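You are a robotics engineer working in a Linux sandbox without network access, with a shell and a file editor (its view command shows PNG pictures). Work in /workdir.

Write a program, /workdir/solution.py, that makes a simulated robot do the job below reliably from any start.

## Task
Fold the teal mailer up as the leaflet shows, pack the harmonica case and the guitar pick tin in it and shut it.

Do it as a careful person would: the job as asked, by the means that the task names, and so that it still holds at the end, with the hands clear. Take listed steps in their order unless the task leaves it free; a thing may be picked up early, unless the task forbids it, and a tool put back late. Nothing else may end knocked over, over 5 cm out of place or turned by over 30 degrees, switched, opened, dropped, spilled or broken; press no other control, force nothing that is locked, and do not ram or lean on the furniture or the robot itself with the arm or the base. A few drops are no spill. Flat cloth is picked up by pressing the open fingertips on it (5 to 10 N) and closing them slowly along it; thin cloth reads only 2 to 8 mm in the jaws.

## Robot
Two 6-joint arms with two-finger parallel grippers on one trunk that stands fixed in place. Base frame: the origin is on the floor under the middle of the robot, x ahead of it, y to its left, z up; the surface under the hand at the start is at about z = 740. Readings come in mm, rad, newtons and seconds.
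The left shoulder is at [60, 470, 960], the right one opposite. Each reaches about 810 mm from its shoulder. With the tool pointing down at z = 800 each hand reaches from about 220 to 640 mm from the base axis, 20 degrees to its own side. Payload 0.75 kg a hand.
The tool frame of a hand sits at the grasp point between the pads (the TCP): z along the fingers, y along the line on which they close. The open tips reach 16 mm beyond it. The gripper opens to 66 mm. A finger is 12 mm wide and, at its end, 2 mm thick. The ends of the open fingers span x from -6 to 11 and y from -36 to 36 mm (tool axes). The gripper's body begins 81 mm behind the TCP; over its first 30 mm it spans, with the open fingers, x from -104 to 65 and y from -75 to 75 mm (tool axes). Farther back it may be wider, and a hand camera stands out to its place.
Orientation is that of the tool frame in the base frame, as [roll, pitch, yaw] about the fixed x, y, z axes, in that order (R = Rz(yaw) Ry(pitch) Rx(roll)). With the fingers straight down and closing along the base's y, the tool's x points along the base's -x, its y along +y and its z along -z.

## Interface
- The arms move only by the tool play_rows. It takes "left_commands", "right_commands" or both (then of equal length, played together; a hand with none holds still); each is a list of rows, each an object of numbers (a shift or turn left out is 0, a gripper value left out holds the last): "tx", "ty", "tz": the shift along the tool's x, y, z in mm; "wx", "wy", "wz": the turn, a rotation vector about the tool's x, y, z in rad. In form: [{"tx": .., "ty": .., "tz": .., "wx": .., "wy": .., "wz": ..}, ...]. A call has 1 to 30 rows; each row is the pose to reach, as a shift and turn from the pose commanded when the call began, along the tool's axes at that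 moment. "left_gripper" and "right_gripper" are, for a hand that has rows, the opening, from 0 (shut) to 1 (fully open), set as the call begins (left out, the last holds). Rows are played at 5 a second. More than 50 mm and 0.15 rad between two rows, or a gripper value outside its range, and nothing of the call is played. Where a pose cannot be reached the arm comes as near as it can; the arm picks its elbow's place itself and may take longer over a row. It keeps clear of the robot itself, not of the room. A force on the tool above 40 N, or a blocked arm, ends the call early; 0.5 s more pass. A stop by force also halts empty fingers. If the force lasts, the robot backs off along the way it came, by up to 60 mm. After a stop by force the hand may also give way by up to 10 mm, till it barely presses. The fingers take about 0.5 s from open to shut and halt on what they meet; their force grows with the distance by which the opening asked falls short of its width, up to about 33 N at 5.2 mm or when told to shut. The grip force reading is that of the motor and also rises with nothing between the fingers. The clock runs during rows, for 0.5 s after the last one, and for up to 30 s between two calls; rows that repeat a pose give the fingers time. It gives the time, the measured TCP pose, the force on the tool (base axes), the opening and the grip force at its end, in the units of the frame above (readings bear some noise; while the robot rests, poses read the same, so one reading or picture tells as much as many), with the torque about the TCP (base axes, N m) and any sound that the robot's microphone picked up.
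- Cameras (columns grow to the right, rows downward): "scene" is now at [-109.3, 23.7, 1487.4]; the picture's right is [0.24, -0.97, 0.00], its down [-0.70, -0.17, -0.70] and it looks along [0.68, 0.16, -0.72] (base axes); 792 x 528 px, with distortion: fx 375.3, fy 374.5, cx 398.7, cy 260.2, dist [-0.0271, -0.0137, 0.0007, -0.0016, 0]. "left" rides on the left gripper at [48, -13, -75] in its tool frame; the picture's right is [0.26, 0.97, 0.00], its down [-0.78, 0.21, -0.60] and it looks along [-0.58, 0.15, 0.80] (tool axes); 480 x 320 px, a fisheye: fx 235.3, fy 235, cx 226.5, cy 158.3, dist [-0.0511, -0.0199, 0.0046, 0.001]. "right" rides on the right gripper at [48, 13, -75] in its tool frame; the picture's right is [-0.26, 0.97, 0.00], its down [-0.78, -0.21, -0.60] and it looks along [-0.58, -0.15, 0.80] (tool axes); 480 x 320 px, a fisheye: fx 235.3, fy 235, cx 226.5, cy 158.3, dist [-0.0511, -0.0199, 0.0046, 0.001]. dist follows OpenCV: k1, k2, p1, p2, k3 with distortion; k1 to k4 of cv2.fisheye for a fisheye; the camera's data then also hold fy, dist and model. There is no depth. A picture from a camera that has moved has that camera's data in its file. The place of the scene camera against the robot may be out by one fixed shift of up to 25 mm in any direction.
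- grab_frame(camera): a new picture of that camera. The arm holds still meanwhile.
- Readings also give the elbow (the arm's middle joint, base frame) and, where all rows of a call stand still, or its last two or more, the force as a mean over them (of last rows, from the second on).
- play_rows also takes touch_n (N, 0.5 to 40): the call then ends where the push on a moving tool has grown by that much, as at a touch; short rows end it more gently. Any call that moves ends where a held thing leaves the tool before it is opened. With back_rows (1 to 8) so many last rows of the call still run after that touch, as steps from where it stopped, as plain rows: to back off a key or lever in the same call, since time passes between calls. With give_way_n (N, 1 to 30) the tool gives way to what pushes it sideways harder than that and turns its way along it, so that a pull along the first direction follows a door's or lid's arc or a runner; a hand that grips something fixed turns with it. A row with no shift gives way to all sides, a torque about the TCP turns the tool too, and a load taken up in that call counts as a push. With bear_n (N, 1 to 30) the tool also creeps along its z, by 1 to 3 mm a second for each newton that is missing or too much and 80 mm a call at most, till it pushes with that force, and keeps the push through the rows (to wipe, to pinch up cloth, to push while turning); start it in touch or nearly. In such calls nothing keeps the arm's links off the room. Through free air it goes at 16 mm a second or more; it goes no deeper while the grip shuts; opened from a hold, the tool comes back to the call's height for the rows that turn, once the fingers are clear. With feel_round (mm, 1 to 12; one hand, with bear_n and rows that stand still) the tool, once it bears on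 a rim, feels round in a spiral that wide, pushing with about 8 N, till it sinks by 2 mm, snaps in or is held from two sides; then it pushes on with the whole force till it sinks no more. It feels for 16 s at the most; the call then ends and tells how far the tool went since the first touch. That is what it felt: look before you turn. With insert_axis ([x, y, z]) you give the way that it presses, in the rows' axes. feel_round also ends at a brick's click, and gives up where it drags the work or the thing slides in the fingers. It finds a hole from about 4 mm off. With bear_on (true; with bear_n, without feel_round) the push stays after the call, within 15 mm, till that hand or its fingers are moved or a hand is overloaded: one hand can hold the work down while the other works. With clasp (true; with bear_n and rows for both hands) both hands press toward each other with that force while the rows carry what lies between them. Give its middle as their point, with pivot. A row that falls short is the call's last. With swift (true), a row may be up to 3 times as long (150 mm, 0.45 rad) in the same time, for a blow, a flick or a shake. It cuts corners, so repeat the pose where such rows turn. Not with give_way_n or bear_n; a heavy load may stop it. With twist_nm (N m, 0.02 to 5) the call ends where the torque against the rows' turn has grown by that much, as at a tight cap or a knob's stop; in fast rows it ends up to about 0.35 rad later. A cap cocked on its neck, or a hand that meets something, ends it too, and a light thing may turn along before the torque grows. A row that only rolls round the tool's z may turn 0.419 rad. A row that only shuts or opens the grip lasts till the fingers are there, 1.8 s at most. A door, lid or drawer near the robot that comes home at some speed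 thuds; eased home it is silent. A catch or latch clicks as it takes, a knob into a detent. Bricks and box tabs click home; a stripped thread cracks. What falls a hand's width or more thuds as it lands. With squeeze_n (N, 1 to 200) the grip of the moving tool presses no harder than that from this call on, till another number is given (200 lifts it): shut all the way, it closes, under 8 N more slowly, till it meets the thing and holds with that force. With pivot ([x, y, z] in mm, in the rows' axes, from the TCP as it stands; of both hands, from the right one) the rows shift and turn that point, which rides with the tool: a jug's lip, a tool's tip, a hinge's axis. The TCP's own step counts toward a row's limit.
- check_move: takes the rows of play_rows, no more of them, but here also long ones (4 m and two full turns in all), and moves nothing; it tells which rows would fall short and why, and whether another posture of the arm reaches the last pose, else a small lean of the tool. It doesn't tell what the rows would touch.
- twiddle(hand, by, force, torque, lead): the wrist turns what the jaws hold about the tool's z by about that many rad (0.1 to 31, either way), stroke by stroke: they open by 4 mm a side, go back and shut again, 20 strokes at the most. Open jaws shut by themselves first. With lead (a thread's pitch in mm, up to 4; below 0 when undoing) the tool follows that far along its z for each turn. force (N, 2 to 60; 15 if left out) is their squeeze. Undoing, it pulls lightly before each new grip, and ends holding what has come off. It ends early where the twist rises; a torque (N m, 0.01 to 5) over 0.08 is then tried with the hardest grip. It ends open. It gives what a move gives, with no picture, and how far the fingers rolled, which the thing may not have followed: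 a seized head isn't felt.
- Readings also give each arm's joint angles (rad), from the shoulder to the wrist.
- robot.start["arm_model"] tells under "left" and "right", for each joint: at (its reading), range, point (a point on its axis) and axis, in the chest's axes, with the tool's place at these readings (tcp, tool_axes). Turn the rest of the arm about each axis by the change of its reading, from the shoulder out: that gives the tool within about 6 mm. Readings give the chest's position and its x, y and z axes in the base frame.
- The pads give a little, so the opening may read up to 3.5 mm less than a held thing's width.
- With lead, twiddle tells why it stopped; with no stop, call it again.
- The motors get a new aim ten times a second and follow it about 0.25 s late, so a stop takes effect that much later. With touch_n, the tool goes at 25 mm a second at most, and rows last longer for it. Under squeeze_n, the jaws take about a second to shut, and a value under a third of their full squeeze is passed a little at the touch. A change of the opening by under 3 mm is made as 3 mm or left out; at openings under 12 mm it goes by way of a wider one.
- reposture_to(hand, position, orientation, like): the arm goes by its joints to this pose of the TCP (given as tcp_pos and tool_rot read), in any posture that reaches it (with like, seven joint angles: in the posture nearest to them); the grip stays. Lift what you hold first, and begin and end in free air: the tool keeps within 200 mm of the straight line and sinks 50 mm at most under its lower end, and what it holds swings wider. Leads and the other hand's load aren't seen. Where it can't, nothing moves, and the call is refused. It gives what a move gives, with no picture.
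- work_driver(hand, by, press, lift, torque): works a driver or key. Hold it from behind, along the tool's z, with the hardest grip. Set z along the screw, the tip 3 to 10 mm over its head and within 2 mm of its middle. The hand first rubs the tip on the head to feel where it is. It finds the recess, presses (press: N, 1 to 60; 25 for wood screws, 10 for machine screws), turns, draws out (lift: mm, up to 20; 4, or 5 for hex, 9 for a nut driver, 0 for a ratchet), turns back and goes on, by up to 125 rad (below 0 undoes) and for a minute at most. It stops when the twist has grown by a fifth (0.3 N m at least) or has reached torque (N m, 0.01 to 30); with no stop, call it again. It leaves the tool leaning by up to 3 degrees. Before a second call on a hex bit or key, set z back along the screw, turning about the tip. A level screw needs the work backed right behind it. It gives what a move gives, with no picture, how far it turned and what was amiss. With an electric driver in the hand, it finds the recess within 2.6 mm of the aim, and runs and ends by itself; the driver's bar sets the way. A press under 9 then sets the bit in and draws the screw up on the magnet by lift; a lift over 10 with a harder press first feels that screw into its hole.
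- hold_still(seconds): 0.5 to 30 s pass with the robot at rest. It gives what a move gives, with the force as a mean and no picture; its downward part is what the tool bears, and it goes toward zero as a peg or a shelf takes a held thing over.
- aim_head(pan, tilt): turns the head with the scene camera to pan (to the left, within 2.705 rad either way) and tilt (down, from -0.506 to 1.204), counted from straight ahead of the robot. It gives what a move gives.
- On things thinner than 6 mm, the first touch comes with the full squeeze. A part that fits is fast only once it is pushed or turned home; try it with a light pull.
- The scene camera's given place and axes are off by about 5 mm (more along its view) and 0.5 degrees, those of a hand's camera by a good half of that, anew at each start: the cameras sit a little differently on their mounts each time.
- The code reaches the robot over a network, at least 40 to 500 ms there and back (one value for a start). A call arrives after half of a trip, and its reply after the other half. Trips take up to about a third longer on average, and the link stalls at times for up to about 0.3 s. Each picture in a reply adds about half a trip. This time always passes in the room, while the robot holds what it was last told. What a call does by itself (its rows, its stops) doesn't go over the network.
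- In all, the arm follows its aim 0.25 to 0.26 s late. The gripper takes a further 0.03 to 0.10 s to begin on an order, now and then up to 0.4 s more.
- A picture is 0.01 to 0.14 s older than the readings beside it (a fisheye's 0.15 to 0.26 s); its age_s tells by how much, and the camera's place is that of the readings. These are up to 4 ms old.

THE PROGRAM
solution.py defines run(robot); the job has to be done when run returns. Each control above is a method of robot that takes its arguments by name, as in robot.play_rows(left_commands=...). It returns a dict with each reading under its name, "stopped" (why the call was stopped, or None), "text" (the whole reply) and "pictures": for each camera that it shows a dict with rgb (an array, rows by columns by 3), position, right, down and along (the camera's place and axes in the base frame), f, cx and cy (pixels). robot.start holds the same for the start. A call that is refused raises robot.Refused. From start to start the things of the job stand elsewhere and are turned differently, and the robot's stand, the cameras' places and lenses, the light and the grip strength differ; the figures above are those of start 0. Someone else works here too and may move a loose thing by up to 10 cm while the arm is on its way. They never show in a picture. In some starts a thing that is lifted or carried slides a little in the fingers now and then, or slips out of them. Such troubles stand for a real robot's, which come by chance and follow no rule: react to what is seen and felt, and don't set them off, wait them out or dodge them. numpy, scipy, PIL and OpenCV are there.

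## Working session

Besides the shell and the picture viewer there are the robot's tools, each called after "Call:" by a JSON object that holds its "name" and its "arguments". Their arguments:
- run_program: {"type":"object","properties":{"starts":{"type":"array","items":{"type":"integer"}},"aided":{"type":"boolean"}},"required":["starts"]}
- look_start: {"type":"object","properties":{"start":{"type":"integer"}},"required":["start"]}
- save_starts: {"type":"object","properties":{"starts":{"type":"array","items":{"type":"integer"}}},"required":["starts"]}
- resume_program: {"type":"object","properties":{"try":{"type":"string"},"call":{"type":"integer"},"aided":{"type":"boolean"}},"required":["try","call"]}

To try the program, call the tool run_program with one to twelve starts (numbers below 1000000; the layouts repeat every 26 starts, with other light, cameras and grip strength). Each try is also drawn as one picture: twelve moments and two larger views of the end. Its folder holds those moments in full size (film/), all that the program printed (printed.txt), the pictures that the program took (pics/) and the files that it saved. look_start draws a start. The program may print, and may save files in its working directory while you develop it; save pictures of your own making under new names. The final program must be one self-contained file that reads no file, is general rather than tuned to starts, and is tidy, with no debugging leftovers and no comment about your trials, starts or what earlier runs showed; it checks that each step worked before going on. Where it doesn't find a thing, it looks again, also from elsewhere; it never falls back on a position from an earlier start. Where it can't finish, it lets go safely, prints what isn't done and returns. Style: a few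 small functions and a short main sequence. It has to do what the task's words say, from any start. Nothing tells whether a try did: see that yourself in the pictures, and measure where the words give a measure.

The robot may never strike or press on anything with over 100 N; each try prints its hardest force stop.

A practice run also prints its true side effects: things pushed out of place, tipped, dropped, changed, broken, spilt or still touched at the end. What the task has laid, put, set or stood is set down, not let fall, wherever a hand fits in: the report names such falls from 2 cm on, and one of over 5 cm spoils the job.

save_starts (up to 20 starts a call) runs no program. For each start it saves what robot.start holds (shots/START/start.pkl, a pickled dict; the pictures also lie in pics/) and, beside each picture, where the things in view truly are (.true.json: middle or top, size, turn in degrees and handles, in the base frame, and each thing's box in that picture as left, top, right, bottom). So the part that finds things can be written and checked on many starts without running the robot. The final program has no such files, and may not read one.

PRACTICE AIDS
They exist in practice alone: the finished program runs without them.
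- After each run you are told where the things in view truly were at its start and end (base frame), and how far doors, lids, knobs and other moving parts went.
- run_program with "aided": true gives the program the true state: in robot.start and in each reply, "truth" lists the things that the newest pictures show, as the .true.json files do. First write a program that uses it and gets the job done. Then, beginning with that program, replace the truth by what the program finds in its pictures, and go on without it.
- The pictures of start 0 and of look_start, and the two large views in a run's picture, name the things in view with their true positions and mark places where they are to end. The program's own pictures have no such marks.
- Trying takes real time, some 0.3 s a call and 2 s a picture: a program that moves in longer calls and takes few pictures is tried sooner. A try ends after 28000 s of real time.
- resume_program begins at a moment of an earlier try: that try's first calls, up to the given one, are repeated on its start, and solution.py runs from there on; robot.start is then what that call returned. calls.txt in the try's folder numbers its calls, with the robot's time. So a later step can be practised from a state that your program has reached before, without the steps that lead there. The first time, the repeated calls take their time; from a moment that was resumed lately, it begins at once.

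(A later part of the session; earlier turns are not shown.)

```bash
cd /workdir && cat f/d_arms.py
```

```text
# ---------------------------------------------------------------- moving

JOINT_STIFFNESS = np.array([55, 290, 230, 60, 110, 20]) * 1e3  # N mm per rad


class Mishap(Exception):
    """A step didn't go as planned."""


def lean(ahead=0, outward=0, spin=0):
    """A tool pointing down, spun, and with its body leaning ahead and to its own side (degrees)."""
    return turn(np.radians([-outward, ahead, 0])) @ about("z", np.radians(spin)) @ np.diag([-1.0, 1, -1])


def spot(point, R, across=0):
    """The tool pose with the fingertip that is `across` mm outward of the jaws' middle at this point."""
    return pose(R, point - R @ (TIP + [0, across, 0]))


HOME = spot([330, 225, 140], lean(-10, 45, -10))
ROOM = on_table(0, 0, 0)


class Arm:
    """Where one arm truly is, and the commands that bring its soft, sticky joints to an aim."""

    def __init__(self, name, reply):
        self.name, self.s = name, SIDE[name]
        self.mirror = np.diag([1, self.s, 1, 1])
        self.offsets, self.way, self.trim = np.zeros(6), np.zeros(6), np.zeros((2, 6))
        self.read(reply)
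        self.reset()

    def read(self, reply):
        self.measured = pose(Rotation.from_euler("xyz", reply[self.name + "_tool_rot"]).as_matrix(),
                             reply[self.name + "_tcp_pos"])
        rounded = np.delete(reply[self.name + "_joint angles"], 2)
        exact = inverse(self.s, self.measured, rounded)
        self.joints = self.offsets + (rounded if exact is None or np.abs(exact - rounded).max() > 0.02 else exact)
        self.tool, self.width = forward(self.s, self.joints)[0], reply[self.name + "_width"]

    def relax(self):
        self.aim, self.planned = self.tool, self.joints

    def reset(self):
        self.relax()
        self.command, self.push = self.measured, np.zeros(3)

    def posture(self, T, near):
        q = inverse(self.s, T, near)
        if q is None:
            raise Mishap(f"the {self.name} hand can't reach {T[:3, 3].round()}")
        return q

    def command_for(self, T, push):
        """The next command on the way through T, ahead of it by the joints' sag, friction and the push (N)."""
        q = self.posture(T, self.planned)
        _, shoulder, elbow, wrist = forward(self.s, q)
        out = about("z", -self.s * q[0])[:, 0]
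        load = -jacobian(self.s, q, [-20, 0, -100])[2]
        load[1:3] += np.array([0.3 * (elbow - shoulder) + 0.8 * (wrist - shoulder), 0.8 * (wrist - elbow)]) @ out
        sag = load * [0, 19.5, 12, 40, 40, 0] * 1e-6
        friction = np.array([3.2, 3.5 + 0.012 * load[1], 6.5, 4.4, 4.2, 4.4]) * 1e-3
        turning = np.abs(q - self.planned) > np.array([1, 1, 1.5, 3, 2, 4]) * 1e-3
        self.way = np.where(turning, np.sign(q - self.planned), self.way)
        self.aim, self.push, self.planned = T, push, np.where(turning, q, self.planned)
        lead = self.way * (friction - self.trim[1]) - sag - self.trim[0] + push @ jacobian(self.s, q, TIP) / JOINT_STIFFNESS
        return forward(self.s, q - self.offsets + lead)[0]

    def learn(self):
        """Trim the commands by what a move through free air has left over."""
        error = np.clip(self.joints - self.planned, -0.005, 0.005)
        self.trim += 0.2 * np.array([error, error * self.way])
        self.planned = self.joints


class Hand:
    """One hand, or both as mirror images. Poses and pushes are in the mailer's frame, with v to the hand's own side."""

    def __init__(self, job, *arms):
        self.job, self.arms, self.arm, self.name = job, arms, arms[0], arms[0].name

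    def named(self, panel):
        return panel if panel in PANELS else f"{self.name} {panel}"

    def angle(self, panel):
        return self.job.angles[self.named(panel)]

    def panel(self, panel, changes=()):
        """A panel's frame, as last seen but for these changed crease angles."""
        angles = {**self.job.angles, **{self.named(name): changes[name] for name in changes}}
        return self.arm.mirror @ folded(angles)[self.named(panel)] @ self.arm.mirror

    def to_base(self, arm, T, frame=None):
        return (self.job.frame if frame is None else frame) @ arm.mirror @ T @ arm.mirror

    def tip(self, across=0):
        return apply(self.arm.mirror @ inv(self.job.frame) @ self.arm.tool @ self.arm.mirror, TIP + [0, across, 0])

    def pushes(self, push):
        return {arm: push @ (self.job.frame @ arm.mirror)[:3, :3].T for arm in self.arms}

    def swing(self, goal, frame=None):
        """Go there by the joints, through free air."""
        for arm in self.arms:
            self.job.swing(arm, self.to_base(arm, goal, frame))

    def home(self):
        self.swing(HOME, ROOM)
        if min(arm.width for arm in self.arms) < 60:
            self.grip(66)

    def go(self, *goals, push=(0, 0, 0), **options):
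        """Go through the goals on straight lines, while the push changes evenly to this one."""
        self.job.go({arm: [self.to_base(arm, T) for T in goals] for arm in self.arms}, self.pushes(push), **options)

    def follow(self, path, pushes):
        self.job.play({arm: [self.to_base(arm, T) for T in path] for arm in self.arms}, self.pushes(pushes))

    def stay(self, push=(0, 0, 0), **options):
        self.job.go({arm: [arm.aim] for arm in self.arms}, self.pushes(push), step=5, **options)

    def relax(self):
        """Take the place where the hand has come to rest as its aim."""
        for arm in self.arms:
            arm.relax()

    def insist(self, limit=8):
        """Push harder, up to the limit (N), while a fingertip lags behind its aim."""
        for _ in range(3):
            pushes = {}
            for arm in self.arms:
                lag, J = apply(arm.aim, TIP) - apply(arm.tool, TIP), jacobian(arm.s, arm.joints, TIP)
                push = arm.push + 0.8 * np.linalg.solve(J / JOINT_STIFFNESS @ J.T, lag)
                if np.linalg.norm(lag) > 3:
                    pushes[arm] = push * min(1, limit / np.linalg.norm(push))
            if pushes:
                self.job.go({arm: [arm.aim] for arm in pushes}, pushes, step=5, wait=1)

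    def grip(self, width, squeeze=200):
        self.job.send({arm: [arm.command] for arm in self.arms}, width, squeeze_n=squeeze)

    def release(self, by=8):
        self.job.carrier = None
        self.grip(min(66, self.arm.width + by))

    def back_off(self, distance):
        self.job.go({arm: [arm.aim @ pose(p=[0, 0, -distance])] for arm in self.arms})


class Job:
    """The robot, and what is known of the mailer."""

    def __init__(self, robot):
        self.robot = robot
        self.arms = {name: Arm(name, robot.start) for name in SIDE}
        self.hands = {name: Hand(self, arm) for name, arm in self.arms.items()}
        self.both = Hand(self, *self.arms.values())
        self.camera_errors = dict.fromkeys(["scene", *SIDE], np.zeros(6))
        self.place, self.angles = np.zeros(3), dict.fromkeys(NAMES[1:], 0.0)
        self.holder = self.held_at = self.carrier = None
        self.clicks = 0

    @property
    def frame(self):
        return on_table(*self.place)

    def take(self, reply, may_stop=False):
        self.clicks += str(reply.get("heard")).count("click")
        for arm in self.arms.values():
            arm.read(reply)
        if reply["stopped"] and not may_stop:
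            for arm in self.arms.values():
                arm.reset()
            raise Mishap(reply["stopped"])

    def send(self, commands, grip=None, **options):
        """Play the commands. The robot stops when a panel slides out of the fingers; then go on from there."""
        commands = subdivided([arm.command for arm in commands], commands, (45, 0.14))
        count, played = max(map(len, commands.values())), 30
        for arm, poses in commands.items():
            options[arm.name + "_commands"] = [dict(zip(("tx", "ty", "tz", "wx", "wy", "wz"), twist(arm.command, T).tolist()))
                                               for T in poses[:played]]
            if grip is not None:
                options[arm.name + "_gripper"] = grip / 66
        reply = self.robot.play_rows(**options)
        for arm, poses in commands.items():
            arm.command = poses[:played][-1]
        slid_out = not self.carrier and "left the tool" in str(reply["stopped"])
        self.take(reply, slid_out)
        if slid_out:
            played = min([count - 1, *map(int, re.findall(r"row (\d+)", reply["stopped"]))])
            for arm in self.arms.values():
                commands.setdefault(arm, [arm.command] * count)
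                arm.command = arm.measured
        if played < count:
            self.send({arm: poses[played:] for arm, poses in commands.items()})

    def play(self, paths, pushes, grip=None):
        """Play each arm's path, a pose to a row, with a push for each row or one for all."""
        self.send({arm: list(map(arm.command_for, path, np.broadcast_to(pushes[arm], (len(path), 3))))
                   for arm, path in paths.items()}, grip)

    def go(self, goals, pushes=None, step=30, wait=0, grip=None):
        """Move the arms through their goals at `step` mm a row; long steps are for free air."""
        paths = subdivided([arm.aim for arm in goals], goals, (step, 0.1))
        paths = {arm: path + path[-1:] * wait for arm, path in paths.items()}
        self.play(paths, {arm: np.linspace(arm.push, pushes[arm] if pushes else 0, len(path) + 1)[1:]
                          for arm, path in paths.items()}, grip)
        if step >= 20:
            for arm in goals:
                arm.learn()

    def swing(self, arm, goal):
        """Reposture to the goal; where that is refused, to a pose above it, and go down from there."""
        if np.abs(goal - arm.aim).max() < 1e-6:
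            return
        aim = arm.aim
        for lift in (0, 40, 90):
            q = arm.posture(raised(goal, lift), EASY_WRIST)
            arm.way, arm.planned = np.sign(q - arm.joints), q
            T = arm.command_for(raised(goal, lift), np.zeros(3))
            try:
                reply = self.robot.reposture_to(hand=arm.name, position=T[:3, 3].tolist(), like=np.insert(q, 2, 0).tolist(),
                                                orientation=Rotation.from_matrix(T[:3, :3]).as_euler("xyz").tolist())
            except self.robot.Refused:
                arm.aim, arm.planned = aim, arm.joints
                continue
            arm.command = T
            self.take(reply)
            arm.planned = arm.joints
            return self.go({arm: [goal]}) if lift else None
        raise Mishap(f"the {arm.name} arm finds no way to {goal[:3, 3].round()}")

    def wait(self, seconds):
        self.take(self.robot.hold_still(seconds=seconds))

    def view(self, camera):
        view = View(self.robot.grab_frame(camera=camera)["pictures"][camera])
        if camera in SIDE:
            view.place = self.arms[camera].tool @ inv(self.arms[camera].measured) @ view.place
        view.place = moved(view.place, self.camera_errors[camera])
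        return view

    def look(self, *doubtful):
        """See where the mailer is and how it is folded; the doubtful creases may be at any angle."""
        views = [self.view(camera) for camera in self.camera_errors if camera != self.holder]
        for lost in (False, True):
            place = search_mailer(views[0], self.angles, self.place[2]) if lost else self.place
            place, angles = track_mailer(views, place, self.angles, doubtful)
            confirmed, contradicted = support(views, place, angles)
            if confirmed > 30 + 2 * contradicted:
                self.place, self.angles = place, angles
                return
        raise Mishap("the mailer isn't seen as expected")

    def safe_height(self, name):
        """The height above the mailer from which this hand clears its side on the way home."""
        return 190 if self.angles[name + " outer"] > 20 and self.angles[name + " inner"] < 60 else 110

    def hold(self, name, point, R, push=(0, 0, -16)):
        """Press the mailer down at this point with a hand's shut fingers, and keep it so."""
        if self.holder == name and np.allclose(point, self.held_at):
            return
        self.let_go()
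        hand, before, T = self.hands[name], self.place, spot(point, R)
        hand.grip(0)
        hand.swing(raised(T, self.safe_height(name) - point[2]))
        hand.go(raised(T, 9))
        hand.go(raised(T, -1), step=5)
        hand.relax()
        hand.stay(push, wait=2)
        self.holder, self.held_at = name, point
        self.look()
        if (np.abs(self.place - before) > [15, 15, 0.12]).any():
            raise Mishap("the mailer has moved")

    def let_go(self):
        if self.holder:
            hand, self.holder = self.hands[self.holder], None
            hand.stay(wait=1)
            hand.back_off(self.safe_height(hand.name) - self.held_at[2])
            hand.home()

    def withdraw(self):
        """Let go of everything and bring the hands home."""
        for name, hand in self.hands.items():
            if name != self.holder and np.abs(hand.arm.tool - hand.to_base(hand.arm, HOME, ROOM)).max() > 25:
                hand.relax()
                hand.release()
                hand.back_off(90)
            if name != self.holder:
                hand.home()
        self.let_go()
```

```bash
cd /workdir && cat f/e_steps.py
```

```text
# ---------------------------------------------------------------- getting ready

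WORK_X = 412  # where the mailer is folded: within reach, and clear of the robot's base plate
PLATE_X = 185
PARKING = np.array([335, 425])
SURVEY = [(340, 240, 90, 30, 30, -80), (340, 90, 130, -10, -20, -120), (420, 50, 110, -40, -10, 10),
          (350, 30, 190, 30, 70, 80), (380, 300, 160, -20, 50, 120)]


def survey(job):
    """Look at the flat blank from several sides, to learn its place and the errors of arms and cameras."""
    job.robot.aim_head(pan=0.0, tilt=0.95)
    job.both.home()
    before, shots = search_mailer(job.view("scene"), {}, 0), []
    for name, hand in job.hands.items():
        for T in [spot(s[:3], lean(*s[3:])) for s in SURVEY] + [HOME]:
            hand.swing(T, ROOM)
            shots.append((name, hand.arm.joints, job.view(name)))
    scene = job.view("scene")
    place = search_mailer(scene, {}, 0)
    if (np.abs(place - before) > [7, 7, 0.05]).any():
        raise Mishap("the mailer has moved")
    place, offsets, errors = fit_robot(scene, shots, place)
    scene.place = moved(scene.place, errors["scene"])
    if support([scene], place, {}) @ [1, -3] < 80:
        raise Mishap("no flat mailer is seen")
    job.place, job.camera_errors = place, errors
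    for name, arm in job.arms.items():
        arm.offsets = offsets[name]
    job.wait(0.5)
    job.both.relax()


def locate(hand, item):
    """The item's place, as the head sees it, or else a hand from above its side of the table."""
    job = hand.job
    place = find_item(job.view("scene"), item)
    for seeker in (hand, job.hands[OTHER[hand.name]]):
        for T in (spot([300, 380, 170], lean(20, 0, -20)), spot([370, 300, 170], lean(0, 0, -20))):
            if place is None:
                seeker.swing(T, ROOM)
                place = find_item(job.view(seeker.name), item)
                seeker.home()
    if place is None:
        raise Mishap(f"the {item} isn't seen")
    return place


def grasp_pose(arm, place, height):
    """The most upright grasp across the item that is in reach and keeps the hand's body off the base plate."""
    body = [(18, 75, -85), (18, -75, -85), (-27, 75, -85), (-27, -75, -85), (60, 0, -80), (-104, 0, -110)]
    grasps = []
    for spin in (0, 180):
        for tilt in range(-40, 41, 10):
            T = on_table(*place) @ spot([0, 0, height], lean(tilt, 0, spin))
            q = inverse(arm.s, T, EASY_WRIST)
            if q is not None and inverse(arm.s, raised(T, 110), q) is not None:
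                crowding = max(0, PLATE_X + 45 - apply(T, body)[:, 0].min())
                grasps.append((abs(tilt) + 2 * crowding + 5 * abs(q[5] + 0.5), T))
    if not grasps:
        raise Mishap(f"the {arm.name} hand can't reach the item")
    return min(grasps, key=lambda grasp: grasp[0])[1]


def pick(hand, item):
    """Take hold of the item where it lies. Gives the tool's pose in the item's frame."""
    job, arm, (_, width, height) = hand.job, hand.arm, ITEMS[item][1]
    place = locate(hand, item)
    hand.grip(66)
    for _ in range(3):
        job.swing(arm, raised(grasp_pose(arm, place, height - 11), 70))
        guess, place = place, find_item(job.view(hand.name), item)
        if place is None:
            hand.home()
            place = locate(hand, item)
        if np.linalg.norm((place - guess)[:2]) < 15:
            break
    T = grasp_pose(arm, place, height - 11)
    if (np.abs(twist(arm.aim, raised(T, 70))) > [20] * 3 + [0.3] * 3).any():
        job.swing(arm, raised(T, 70))
    job.go({arm: [raised(T, 22)]})
    job.go({arm: [T]}, step=10)
    hand.grip(0, squeeze=20)
    if abs(arm.width - width) > 5:
        raise Mishap(f"the {item} isn't in the fingers")
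    job.carrier, held = hand.name, inv(on_table(*place)) @ arm.tool
    return pose(p=[0, -apply(held, TIP)[1], 0]) @ held


def park(hand, item):
    """Carry the item, just above the table, to where the hands won't sweep."""
    job, arm = hand.job, hand.arm
    if np.linalg.norm(locate(hand, item)[:2] - PARKING * [1, arm.s]) < 40:
        return
    pick(hand, item)
    start = arm.aim
    end = pose(p=[*(PARKING * [1, arm.s] - apply(start, TIP)[:2]), 0]) @ start
    job.go({arm: [raised(start, 16), raised(end, 16)]}, step=15)
    job.go({arm: [raised(end, 2)]}, step=5)
    hand.release(20)
    job.go({arm: [raised(end, 90)]})
    hand.home()
    if np.linalg.norm(locate(hand, item)[:2] - PARKING * [1, arm.s]) > 40:
        raise Mishap(f"the {item} isn't where it was put")


def slide(job, goal):
    """Slide the mailer to the goal (x, y, yaw) under two fingertips."""
    def over(arm, place, height=0):
        x, y, z = apply(on_table(*place), contacts[arm])
        R = lean(np.interp(x, [300, 400], [8, -14]), 12, -25)
        return arm.mirror @ spot([x, arm.s * y, z + height], R) @ arm.mirror

    job.let_go()
    lying = [(0, 125)] + [(u, 108) for u, wall in ((-85, "front"), (85, "back")) if job.angles[wall] < 10]
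    contacts = {arm: min(([u, arm.s * v, 3] for u, v in lying), key=lambda p: abs(apply(job.frame, p)[0] - 360) + 0.6 * abs(p[0]))
                for arm in job.arms.values()}
    for arm in contacts:
        job.swing(arm, over(arm, job.place, 60))
    job.go({arm: [over(arm, job.place, 9)] for arm in contacts}, grip=0)
    job.go({arm: [over(arm, job.place, -1)] for arm in contacts}, step=4)
    job.both.relax()
    contacts = {arm: apply(inv(job.frame) @ arm.tool, TIP) for arm in contacts}
    path = np.linspace(job.place, goal, 3 + int(np.linalg.norm((goal - job.place) * [1, 1, 200]) / 10))
    tips = {arm: np.array([apply(on_table(*place), point) for place in path]) for arm, point in contacts.items()}
    job.play({arm: [over(arm, place) for place in path] for arm in contacts},
             {arm: 2 * unit(np.diff(tips[arm], axis=0, prepend=tips[arm][:1])) - [0, 0, 5] for arm in contacts})
    job.place = goal
    job.both.insist()
    job.both.stay(wait=1)
    job.both.back_off(60)
    job.both.home()
    job.look()


def square(job, x=WORK_X, slack=1.0):
    """Have the mailer lie straight, this far ahead."""
    for _ in range(4):
        if (np.abs(job.place - [x, 0, 0]) < slack * np.array([11, 25, 0.07])).all():
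            return
        slide(job, np.array([x, 0.0, 0.0]))
    raise Mishap("the mailer doesn't slide")


# ---------------------------------------------------------------- folding
# A crease that is held bent for some seconds keeps about this share of the bend, so walls are bent well past upright.

KEPT = 0.575


def spring(panel, angle, rest):
    """The moment (N mm) that holds a crease at this angle."""
    _, (du, _), _, outline = PANELS[panel]
    return 0.042 * np.ptp(outline, axis=0)[abs(du)] * max(0, angle - max(rest, 0.52 * angle - 2))


def bend(hand, panel, start, peak, point, tool, across=0, yielding=lambda angle: {}):
    """Push a panel round its crease to the peak angle, hold it there and ease it back.

    At each angle, the fingertip bears on the panel at point(angle), the tool is turned as tool(angle),
    and other creases give way as yielding(angle).
    """
    _, (du, dv), crease, _ = PANELS[hand.named(panel)]

    def sweep(angles, rest):
        frames = [hand.panel(panel, {panel: a, **yielding(a)}) for a in angles]
        hand.follow([spot(apply(M, point(a)), tool(a), across) for a, M in zip(angles, frames)],
                    [M[:3, 2] * spring(hand.named(panel), a, rest) / (np.dot(point(a), [du, abs(dv), 0]) - crease)
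                     for a, M in zip(angles, frames)])

    sweep(steps(start, peak), hand.angle(panel))
    rest = hand.job.angles[hand.named(panel)] = max(hand.angle(panel), KEPT * peak)
    hand.job.wait(5)
    sweep(steps(peak, rest - 14), rest)


def flick(hand, panel, edge, creases, peak, force):
    """Lift a flat panel's free edge by friction: bear on it with a fingertip and follow its arc."""
    def frame(angle):
        return hand.panel(panel, {**dict.fromkeys(NAMES[1:], 0), **dict.fromkeys(creases, angle / len(creases))})

    def at(angle, out=0, z=0):
        return spot(apply(frame(angle), edge + [0, out, z]) + found, lean(0, 8), 33)

    found, angles = 0, [1, 3, 7, *steps(7, peak, 8)]
    hand.swing(at(0, 4, 45))
    hand.go(at(0, 4, 10), grip=66)
    hand.go(at(0, 4, -0.7), step=4)
    hand.relax()
    found = (hand.tip(33) - edge) * [1, 0, 1]
    hand.go(at(0), push=[0, -force, -1], step=10, wait=2)
    hand.relax()
    found = hand.tip(33) - edge
    hand.follow([at(a) for a in angles], [-force * frame(a)[:3, 1] for a in angles])
    hand.go(at(peak, 15, 0.5), step=16)


def get_under(hand, panel, u, v, creases, peak, force):
    """Slip the outer fingertip under the flat panel whose edge is at (u, v)."""
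    def at(out, z, tilt):
        return spot([u, v + out, z], lean(0, tilt), 33)

    for tries in range(3):
        if tries != 1 or sum(map(hand.angle, creases)) < 7:
            flick(hand, panel, np.array([u, v, 0]), creases, peak, force)
        hand.go(at(8, 22, 35), at(6, 8, 52))
        hand.go(at(6, 2.5, 54), step=4)
        hand.go(at(-20, 3, 58), push=[0, -1.5, 0.5], step=6)
        if hand.tip(33)[1] < v - 8:
            return
        hand.go(at(6, 3, 52), at(20, 25, 45), step=15)
        hand.job.look(hand.named(panel))
    raise Mishap(f"the finger doesn't get under the {hand.named(panel)}")


def raise_wall(hand, wall, peak):
    """Lift the front or back wall off the table by way of its ear, and pinch the ear straight again."""
    def at(angle, width=66):
        M = hand.panel(wall, {wall: angle})
        point = [d * np.interp(angle, [4, 30], [100, 108]), np.interp(angle, [4, 20], [90, 72]), 0]
        swivel = -d * np.interp(angle, [10, 45], [0, 29 - 9 * d])
        return M @ spot(point, about("z", np.radians(swivel)) @ lean(0, np.interp(angle, [4, 40, 60, 80], [58, 86, 86, 96])), width / 2)

    def push(angle):
        return hand.panel(wall, {wall: angle})[:3, 2] * spring(wall, angle, 0) / 54

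    job, d, ear = hand.job, PANELS[wall][1][0], hand.named(wall + " ear")
    get_under(hand, ear, 88 * d, 134, [ear], 36, 6)
    hand.go(at(4), push=[0, -1.5, 1], step=7)
    angles = steps(4, peak - 12)
    hand.follow(list(map(at, angles)), list(map(push, angles)))
    for width in (44, 22, 0):
        hand.go(at(peak - width / 6, width), push=0.8 * push(peak), step=15, grip=width)
    job.angles.update({wall: KEPT * peak, ear: 3})
    job.wait(3)
    hand.grip(66)
    hand.go(*map(at, steps(peak - 30, KEPT * peak - 12)), step=15)
    hand.back_off(75)
    hand.home()
    job.look(wall, ear)


def expect(job, panel, low, high):
    if not low <= job.angles[panel] <= high:
        raise Mishap(f"the {panel} stands at {job.angles[panel]:.0f} degrees")


def fold_back(job):
    """Lift the back wall, then bend it over by the lid, which stays upright and so ends leaning back."""
    def pinch(back, lid, v=66):
        M = hand.panel("lid", {"back": back, "lid": lid})
        return M @ spot([174, v, MID], about("z", -0.24) @ lean(0, np.interp(back, [35, 62], [72, 90])))

    def drive(backs, lids, back_rest, lid_rest):
        hand.follow(list(map(pinch, backs, lids)),
                    [hand.panel("back", {"back": a})[:3, 2] * (spring("back", a, back_rest) + spring("lid", -b, -lid_rest)) / 65
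                     for a, b in zip(backs, lids)])

    hand = job.hands["left"]
    if job.angles["back"] < 30:
        square(job, np.clip(free_depth(job.view("scene")) - 300, 322, WORK_X))
        crowded = job.place[0] < 365
        job.hold("right", [-22 if crowded else 0, 20, 3], lean(-3, 15, -45) if crowded else lean(-20, 15, 0))
        raise_wall(hand, "back", 82)
        expect(job, "back", 30, 95)
    square(job, WORK_X - 4, slack=1.1)
    job.hold("right", [-25, 20, 3], lean(-31, 22, 25))
    back, lid = job.angles["back"], job.angles["lid"]
    hand.swing(pinch(back, lid, 165))
    hand.go(pinch(back, lid), pinch(max(back, 62), lid), step=15, grip=66)
    hand.grip(0)
    if not 1 < hand.arm.width < 7:
        raise Mishap("the lid isn't in the fingers")
    backs = np.r_[steps(max(back, 62), 150), steps(150, 161, 2.5)]
    drive(backs, np.minimum(lid, 75 - backs), back, lid)
    job.angles.update({"back": 89, "lid": -47, "left back ear": -43, "right back ear": -43})
    job.wait(8)
    backs = steps(161, 94)
    drive(backs, np.interp(backs, [94, 161], [-48, -86]), 94, -48)
    hand.grip(40)
    hand.back_off(100)
    hand.home()
    job.look("left back ear", "right back ear")
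    expect(job, "back", 84, 100)


def fold_front(job):
    """Lift the front wall, then bend it over with the shut fingers."""
    def point(angle):
        return [-110, 41, np.interp(angle, [45, 80], [-6, 0])]

    def tool(angle):
        return lean(*(np.interp(angle, [40, 140], ends) for ends in ((-18, -43), (11, 25), (-17, -29))))

    hand = job.hands["left"]
    square(job, slack=1.3)
    if job.angles["front"] < 30:
        job.hold("right", [0, 25, 3], lean(-8, 14, 10))
        raise_wall(hand, "front", 92)
        expect(job, "front", 30, 95)
    job.hold("right", [31, 45, 3], lean(-18, 2), push=[-2, 0, -16])
    start = job.angles["front"] - 12
    T = spot(apply(hand.panel("front", {"front": start}), point(start + 12)), tool(start + 12))
    hand.swing(T @ pose(p=[0, 0, -70]))
    hand.go(T, step=20, grip=0)
    bend(hand, "front", start, 147, point, tool)
    job.angles.update({"left front ear": -37, "right front ear": -37})
    hand.back_off(70)
    hand.home()
    job.look("left front ear", "right front ear")
    expect(job, "front", 82, 100)


def fold_ear(hand, wall):
    """Sweep an ear round with one finger and crimp it flat against its wall, which the other finger backs."""
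    def at(out, inward, width, rise=5, roll=12 * (wall == "back")):
        R = about("y", np.radians(roll)) @ about("z", -0.47 * d) @ lean(0, 90, 90 - 90 * d)
        return M @ spot([d * (75 + rise), 85 + out, MID + inward], R, -d * width / 2)

    def push(angle):
        return M[:3, :3] @ [0, -sind(angle), cosd(angle)] * spring(ear, angle, start) / 50

    job, ear, d = hand.job, hand.named(wall + " ear"), PANELS[wall][1][0]
    square(job, slack=1.5)
    steady(hand)
    M, start = hand.panel(wall), job.angles[ear]
    behind = 48 * sind(min(start, 0)) - 20
    hand.swing(at(85, behind, 0, 25))
    hand.go(at(26, behind, 0, 4), step=20, grip=0)
    hand.go(at(28, behind / 2 - 10, 0, 2), at(33, -20, 0, 0), push=0.7 * push(0), step=10)
    hand.grip(50)
    angles = steps(8, 80, 9)
    hand.follow([at(38 * cosd(a), 38 * sind(a), 50, min(7, a / 5)) for a in angles], [push(a) + [0, 0, 1.5] for a in angles])
    hand.insist()
    hand.go(at(-10, 40, 50), push=push(100), step=7)
    hand.grip(36)
    hand.go(at(-20, 35, 36), at(-30, 36, 36), push=push(135) * [0.3, 0.6, 0], step=7)
    for width in (26, 16):
        hand.go(at(-30, width - 2, width), step=9, grip=width)
    hand.go(at(-29, 5, 6, roll=0), step=9, wait=12, grip=0)
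    job.angles[ear] = 100
    for width in (14, 22, 30, 38):
        hand.go(at(-29, width + 1, width), step=9, grip=width)
    hand.go(at(-15, 41, 40), at(20, 41, 40), at(70, 41, 40, 25), step=12)
    hand.home()
    job.look(ear)
    expect(job, ear, 85, 120)


def steady(hand):
    """Have the other hand hold the mailer down in the middle."""
    hand.job.hold(OTHER[hand.name], [0, 15, 3], lean(-14, 10, 6))


def raise_side(hand):
    """Lift a side's long flap off the table, so that it stays about half way up."""
    job = hand.job
    if hand.angle("outer") > 35:
        return
    steady(hand)
    get_under(hand, "inner", 0, 224, ["top", "inner"], 68, 5)
    angles = steps(2, 90, 4)
    frames = [hand.panel("inner", {"outer": a, "top": 12 + a / 10, "inner": 12}) for a in angles]
    path = [spot(apply(M, [0, np.interp(a, [2, 30], [195, 168]), 0]), lean(0, np.interp(a, [0, 15, 90], [52, 60, 70])), 33)
            for a, M in zip(angles, frames)]
    hand.follow(path, [M[:3, 2] * spring("left outer", a, 0) / 80 for a, M in zip(angles, frames)])
    job.angles.update({hand.named("outer"): 50, hand.named("top"): 14, hand.named("inner"): 6})
    job.wait(3)
    hand.follow(path[:-16:-1], np.zeros(3))
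    hand.back_off(70)
    hand.home()
    job.look(hand.named("outer"))
    expect(job, hand.named("outer"), 35, 80)


def fold_sides(job):
    """With both hands, stand the outer walls up, turn the inner walls in over the ears and click their tabs home."""
    def at(v, z, tilt, width):
        return spot([-8, v, z], lean(-8, tilt), width / 2)

    hands = job.both
    way_in = [at(200, 42, 65, 55), at(140, 42, 65, 55), at(98, 48, 60, 55), at(95, 48, 15, 55), at(95, 38, 15, 55)]
    job.let_go()
    job.look()
    hands.grip(55)
    hands.swing(at(225, 60, 65, 55))
    hands.go(way_in[0])
    hands.go(*way_in[1:3], push=[0, -3, 0], step=12)
    hands.go(*way_in[3:], push=[0, -2, -4], step=8)
    hands.go(at(95, 38, 12, 32), push=[0, -2, -4], step=6, wait=1, grip=32)
    for _ in range(3):
        hands.go(at(93, 20, 8, 32), at(94, 6, 6, 32), push=[0, -2, -2], step=6, grip=32)
        hands.go(at(89, 11, 5, 10), step=6, wait=4, grip=0)
        for hand in job.hands.values():
            if hand.arm.width > 13:  # its tabs stick on the base: rock the inner finger up
                hand.go(at(89, 10, 14, 20), at(89, 11, 5, 10), step=2, wait=2)
        hands.grip(0, squeeze=12)
        hands.stay([0, 0, -12], wait=4)
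        job.wait(3)
        hands.stay(wait=2)
        if job.clicks >= 4:
            break
    for name in SIDE:
        job.angles = with_side(job.angles, name, LOCKED)
    hands.grip(20)
    hands.go(at(95, 24, 8, 36), step=6, grip=36)
    hands.go(at(97, 48, 15, 55), step=8, grip=55)
    hands.go(*way_in[2::-1], step=15)
    hands.home()
    job.look()
    for name in SIDE:
        expect(job, name + " inner", 80, 100)


def drive_flap(hand, peak, rest):
    """Pinch the tuck flap from the side, bring lid and flap to the peak angles, and let them go at their rest angles."""
    def pinch(angles, v=55):
        return hand.panel("flap", dict(zip(("lid", "flap"), angles))) @ spot([266, v, MID], lean(0, 90, 180))

    job = hand.job
    start = job.angles["lid"], job.angles["flap"]
    hand.swing(pinch(start, 150))
    hand.grip(30)
    hand.go(pinch(start), step=20)
    hand.grip(0)
    if not 1 < hand.arm.width < 7:
        raise Mishap("the tuck flap isn't in the fingers")
    hand.go(*map(pinch, np.linspace(start, peak, 20)), step=15)
    hand.insist()
    job.angles["lid"], job.angles["flap"] = rest
    job.wait(4)
    hand.go(*map(pinch, np.linspace(peak, rest, 10)), step=15)
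    hand.grip(22)
    hand.back_off(95)
    hand.home()
    job.look("lid", "flap")


def fold_flap(hand):
    steady(hand)
    lid = hand.angle("lid")
    drive_flap(hand, (lid - 15, 106), (lid, 56))
    expect(hand.job, "flap", 42, 75)


def fold_wing(hand):
    """Bend a lid wing forward with the finger that is behind it."""
    def yielding(angle):
        return {"back": np.interp(angle, [0, 10], [back, 90]), "lid": lid + np.interp(angle, [0, 15, 40, 70, 102], [0, 8, 14, 13, 8])}

    steady(hand)
    R, back, lid = hand.panel("lid")[:3, :3] @ lean(0, 86), hand.angle("back"), hand.angle("lid")
    T = spot(apply(hand.panel("wing"), [166, 115, -14]), R, 33)
    hand.swing(T @ pose(p=[0, 0, -50]))
    hand.go(T, step=20)
    bend(hand, "wing", hand.angle("wing") - 10, 104, lambda angle: [166, 115, 0], lambda angle: R, 33, yielding)
    hand.back_off(70)
    hand.home()
    hand.job.look(hand.named("wing"))
    expect(hand.job, hand.named("wing"), 40, 80)


# ---------------------------------------------------------------- packing and shutting
# The items lie side by side. The tin goes in at the middle and is pushed to the front; the harmonica case
# goes in behind it, tilted to keep the fingers off the back wall. For each: (u, v) of its front edge, and the tilt.

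BEDS = {"guitar pick tin": (-19, -32, -4), "harmonica case": (8, 15, -22)}


def look_inside(hand, item):
    """The item's place (u, v, yaw) in the mailer, or None."""
    hand.swing(spot([-10, 35, 105], lean(-5, -8, -90)))
    hand.grip(66)
    place = find_item(hand.job.view(hand.name), item, TABLE + 3)
    if place is not None:
        place = np.r_[apply(inv(hand.job.frame), [*place[:2], TABLE])[:2], place[2] - hand.job.place[2]]
        return place if (np.abs(place[:2]) < [40, 65]).all() else None


def put_in(hand, item):
    job, arm, (u, v, tilt), width = hand.job, hand.arm, BEDS[item], ITEMS[item][1][1]
    held = pick(hand, item)
    bed = pose(about("y", np.radians(tilt)), [u, v, 5]) @ pose(p=[width / 2, 0, 0])
    T = max((bed @ pose(about("z", yaw)) @ held for yaw in (np.pi / 2, -np.pi / 2)), key=lambda T: arm.s * T[1, 0])
    job.go({arm: [raised(arm.aim, 20), job.frame @ pose(p=[-30, 220 * arm.s, 22]) @ T]}, step=20)
    job.look()
    job.go({arm: [job.frame @ pose(p=by) @ T for by in ([-30, 200 * arm.s, 80], [-30, 0, 80], [tilt, 0, 70], [tilt / 4, 0, 25])]},
           step=20)
    job.go({arm: [job.frame @ T]}, step=7)
    hand.release()
    hand.back_off(90)


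def pack(hand, item):
    hand.job.let_go()
    if look_inside(hand, item) is None:
        hand.home()
        put_in(hand, item)
        if look_inside(hand, item) is None:
            raise Mishap(f"the {item} isn't seen in the mailer")
    hand.home()
    hand.job.look()


def push_forward(hand, item):
    """Push the item toward the front wall, leaving room for the tuck flap."""
    width, R = ITEMS[item][1][1], lean(-18, 0, -90)
    u, v, _ = look_inside(hand, item)
    behind, ahead = (spot([rear + 10, hand.arm.s * v, 12], R) for rear in (min(33, u + width / 2 + 3), width - 44))
    hand.grip(0)
    hand.go(raised(behind, 80), raised(behind, 25))
    hand.go(behind, ahead, step=5)
    hand.go(pose(p=[8, 0, 12]) @ ahead, raised(ahead, 90), step=20)
    print(look_inside(hand, item))
    hand.home()
    hand.job.look()


def tuck_wings(job):
    """Stand the lid up, then squeeze both wings in and bring the lid down by them until they are inside."""
    def press(lid, wing, gap=0):
        M = hands.panel("wing", {"lid": lid, "wing": wing})
        return spot(apply(M, [193, 107, -gap]), lean(0, np.interp(lid, [0, 40], [80, 62])))

    def push(lid, wing):
        return hands.panel("wing", {"lid": lid, "wing": wing})[:3, 2] * spring("left wing", wing, rest) / 30

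    hands = job.both
    if job.angles["lid"] < -15:
        job.hold("right", [-35, 82, 68], lean(-5, 58))
        drive_flap(job.hands["left"], (22, job.angles["flap"] + 12), (2, job.angles["flap"]))
        expect(job, "lid", -15, 30)
    job.let_go()
    job.look()
    lid, rest = job.angles["lid"], min(job.angles["left wing"], job.angles["right wing"])
    hands.swing(pose(p=[0, 50, 0]) @ press(lid, rest, 8))
    hands.go(press(lid, rest, 8), step=20, grip=0)
    path = [(lid, wing) for wing in steps(rest - 10, 106, 7)] + [(a, 106) for a in steps(lid, 60, 4)]
    hands.follow([press(*angles) for angles in path], [push(a, wing) - [0, 0, 1.5 * (a > lid)] for a, wing in path])
    job.angles.update({"lid": 55, "left wing": 88, "right wing": 88})
    job.wait(1.5)
    hands.go(press(60, 88, 10), step=7)
    hands.back_off(70)
    hands.home()
    job.look("lid", "left wing", "right wing")
    expect(job, "lid", 40, 70)


def tuck_flap(job):
    """Hold the mailer by the lid's hinge, push the flap in behind the front wall and lower the lid by it."""
    def point(lid, flap, gap=0):
        return apply(hand.panel("flap", {"lid": lid, "flap": flap}), [255, 5, -gap])

    def push(lid, flap):
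        return unit(hinge - point(lid, flap)) * spring("flap", flap, rest) / 32 / sind(flap)

    hand, R = job.hands["left"], lean(-40, 22, -25)
    job.hold("right", apply(hand.panel("lid"), [130, 10, 0]), lean(-3, 30, 0), push=[-1, 0, -10])
    lid, rest, hinge = job.angles["lid"], job.angles["flap"], apply(hand.panel("lid"), [119, 5, 0])
    hand.swing(spot(point(lid, rest, 50), R))
    hand.go(spot(point(lid, rest, 10), R), step=20)
    path = list(np.linspace((lid, rest), (50, 120), 14))
    hand.follow([spot(point(*angles, 2), R) for angles in path], [push(*angles) for angles in path])
    hand.insist(14)
    hand.go(spot(point(59, 117, 2), R), spot(point(68, 108, 2), R), push=push(68, 108) - [0, 0, 2], step=5)
    job.angles.update(lid=66, flap=104)
    hand.go(spot(point(68, 102, 12), R), step=6)
    hand.back_off(50)
    hand.home()
    job.let_go()
    job.look("lid", "flap")
    expect(job, "flap", 92, 115)


def press_lid(job):
    hand, R = job.hands["left"], lean(-15, 12, -25)
    angles = steps(job.angles["lid"] - 10, 90, 3)
    path = [spot(apply(hand.panel("lid", {"lid": a}), [207, 0, 0]), R) for a in angles]
    hand.swing(raised(path[0], 30))
    hand.follow(path, [[0, 0, -min(7, k)] for k in range(len(path))])
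    hand.stay([0, 0, -17], wait=3)
    job.angles.update(lid=90, flap=90)
    job.wait(4)
    hand.stay(wait=1)
    hand.back_off(70)
    hand.home()
    job.look("lid")
    expect(job, "lid", 84, 100)
```

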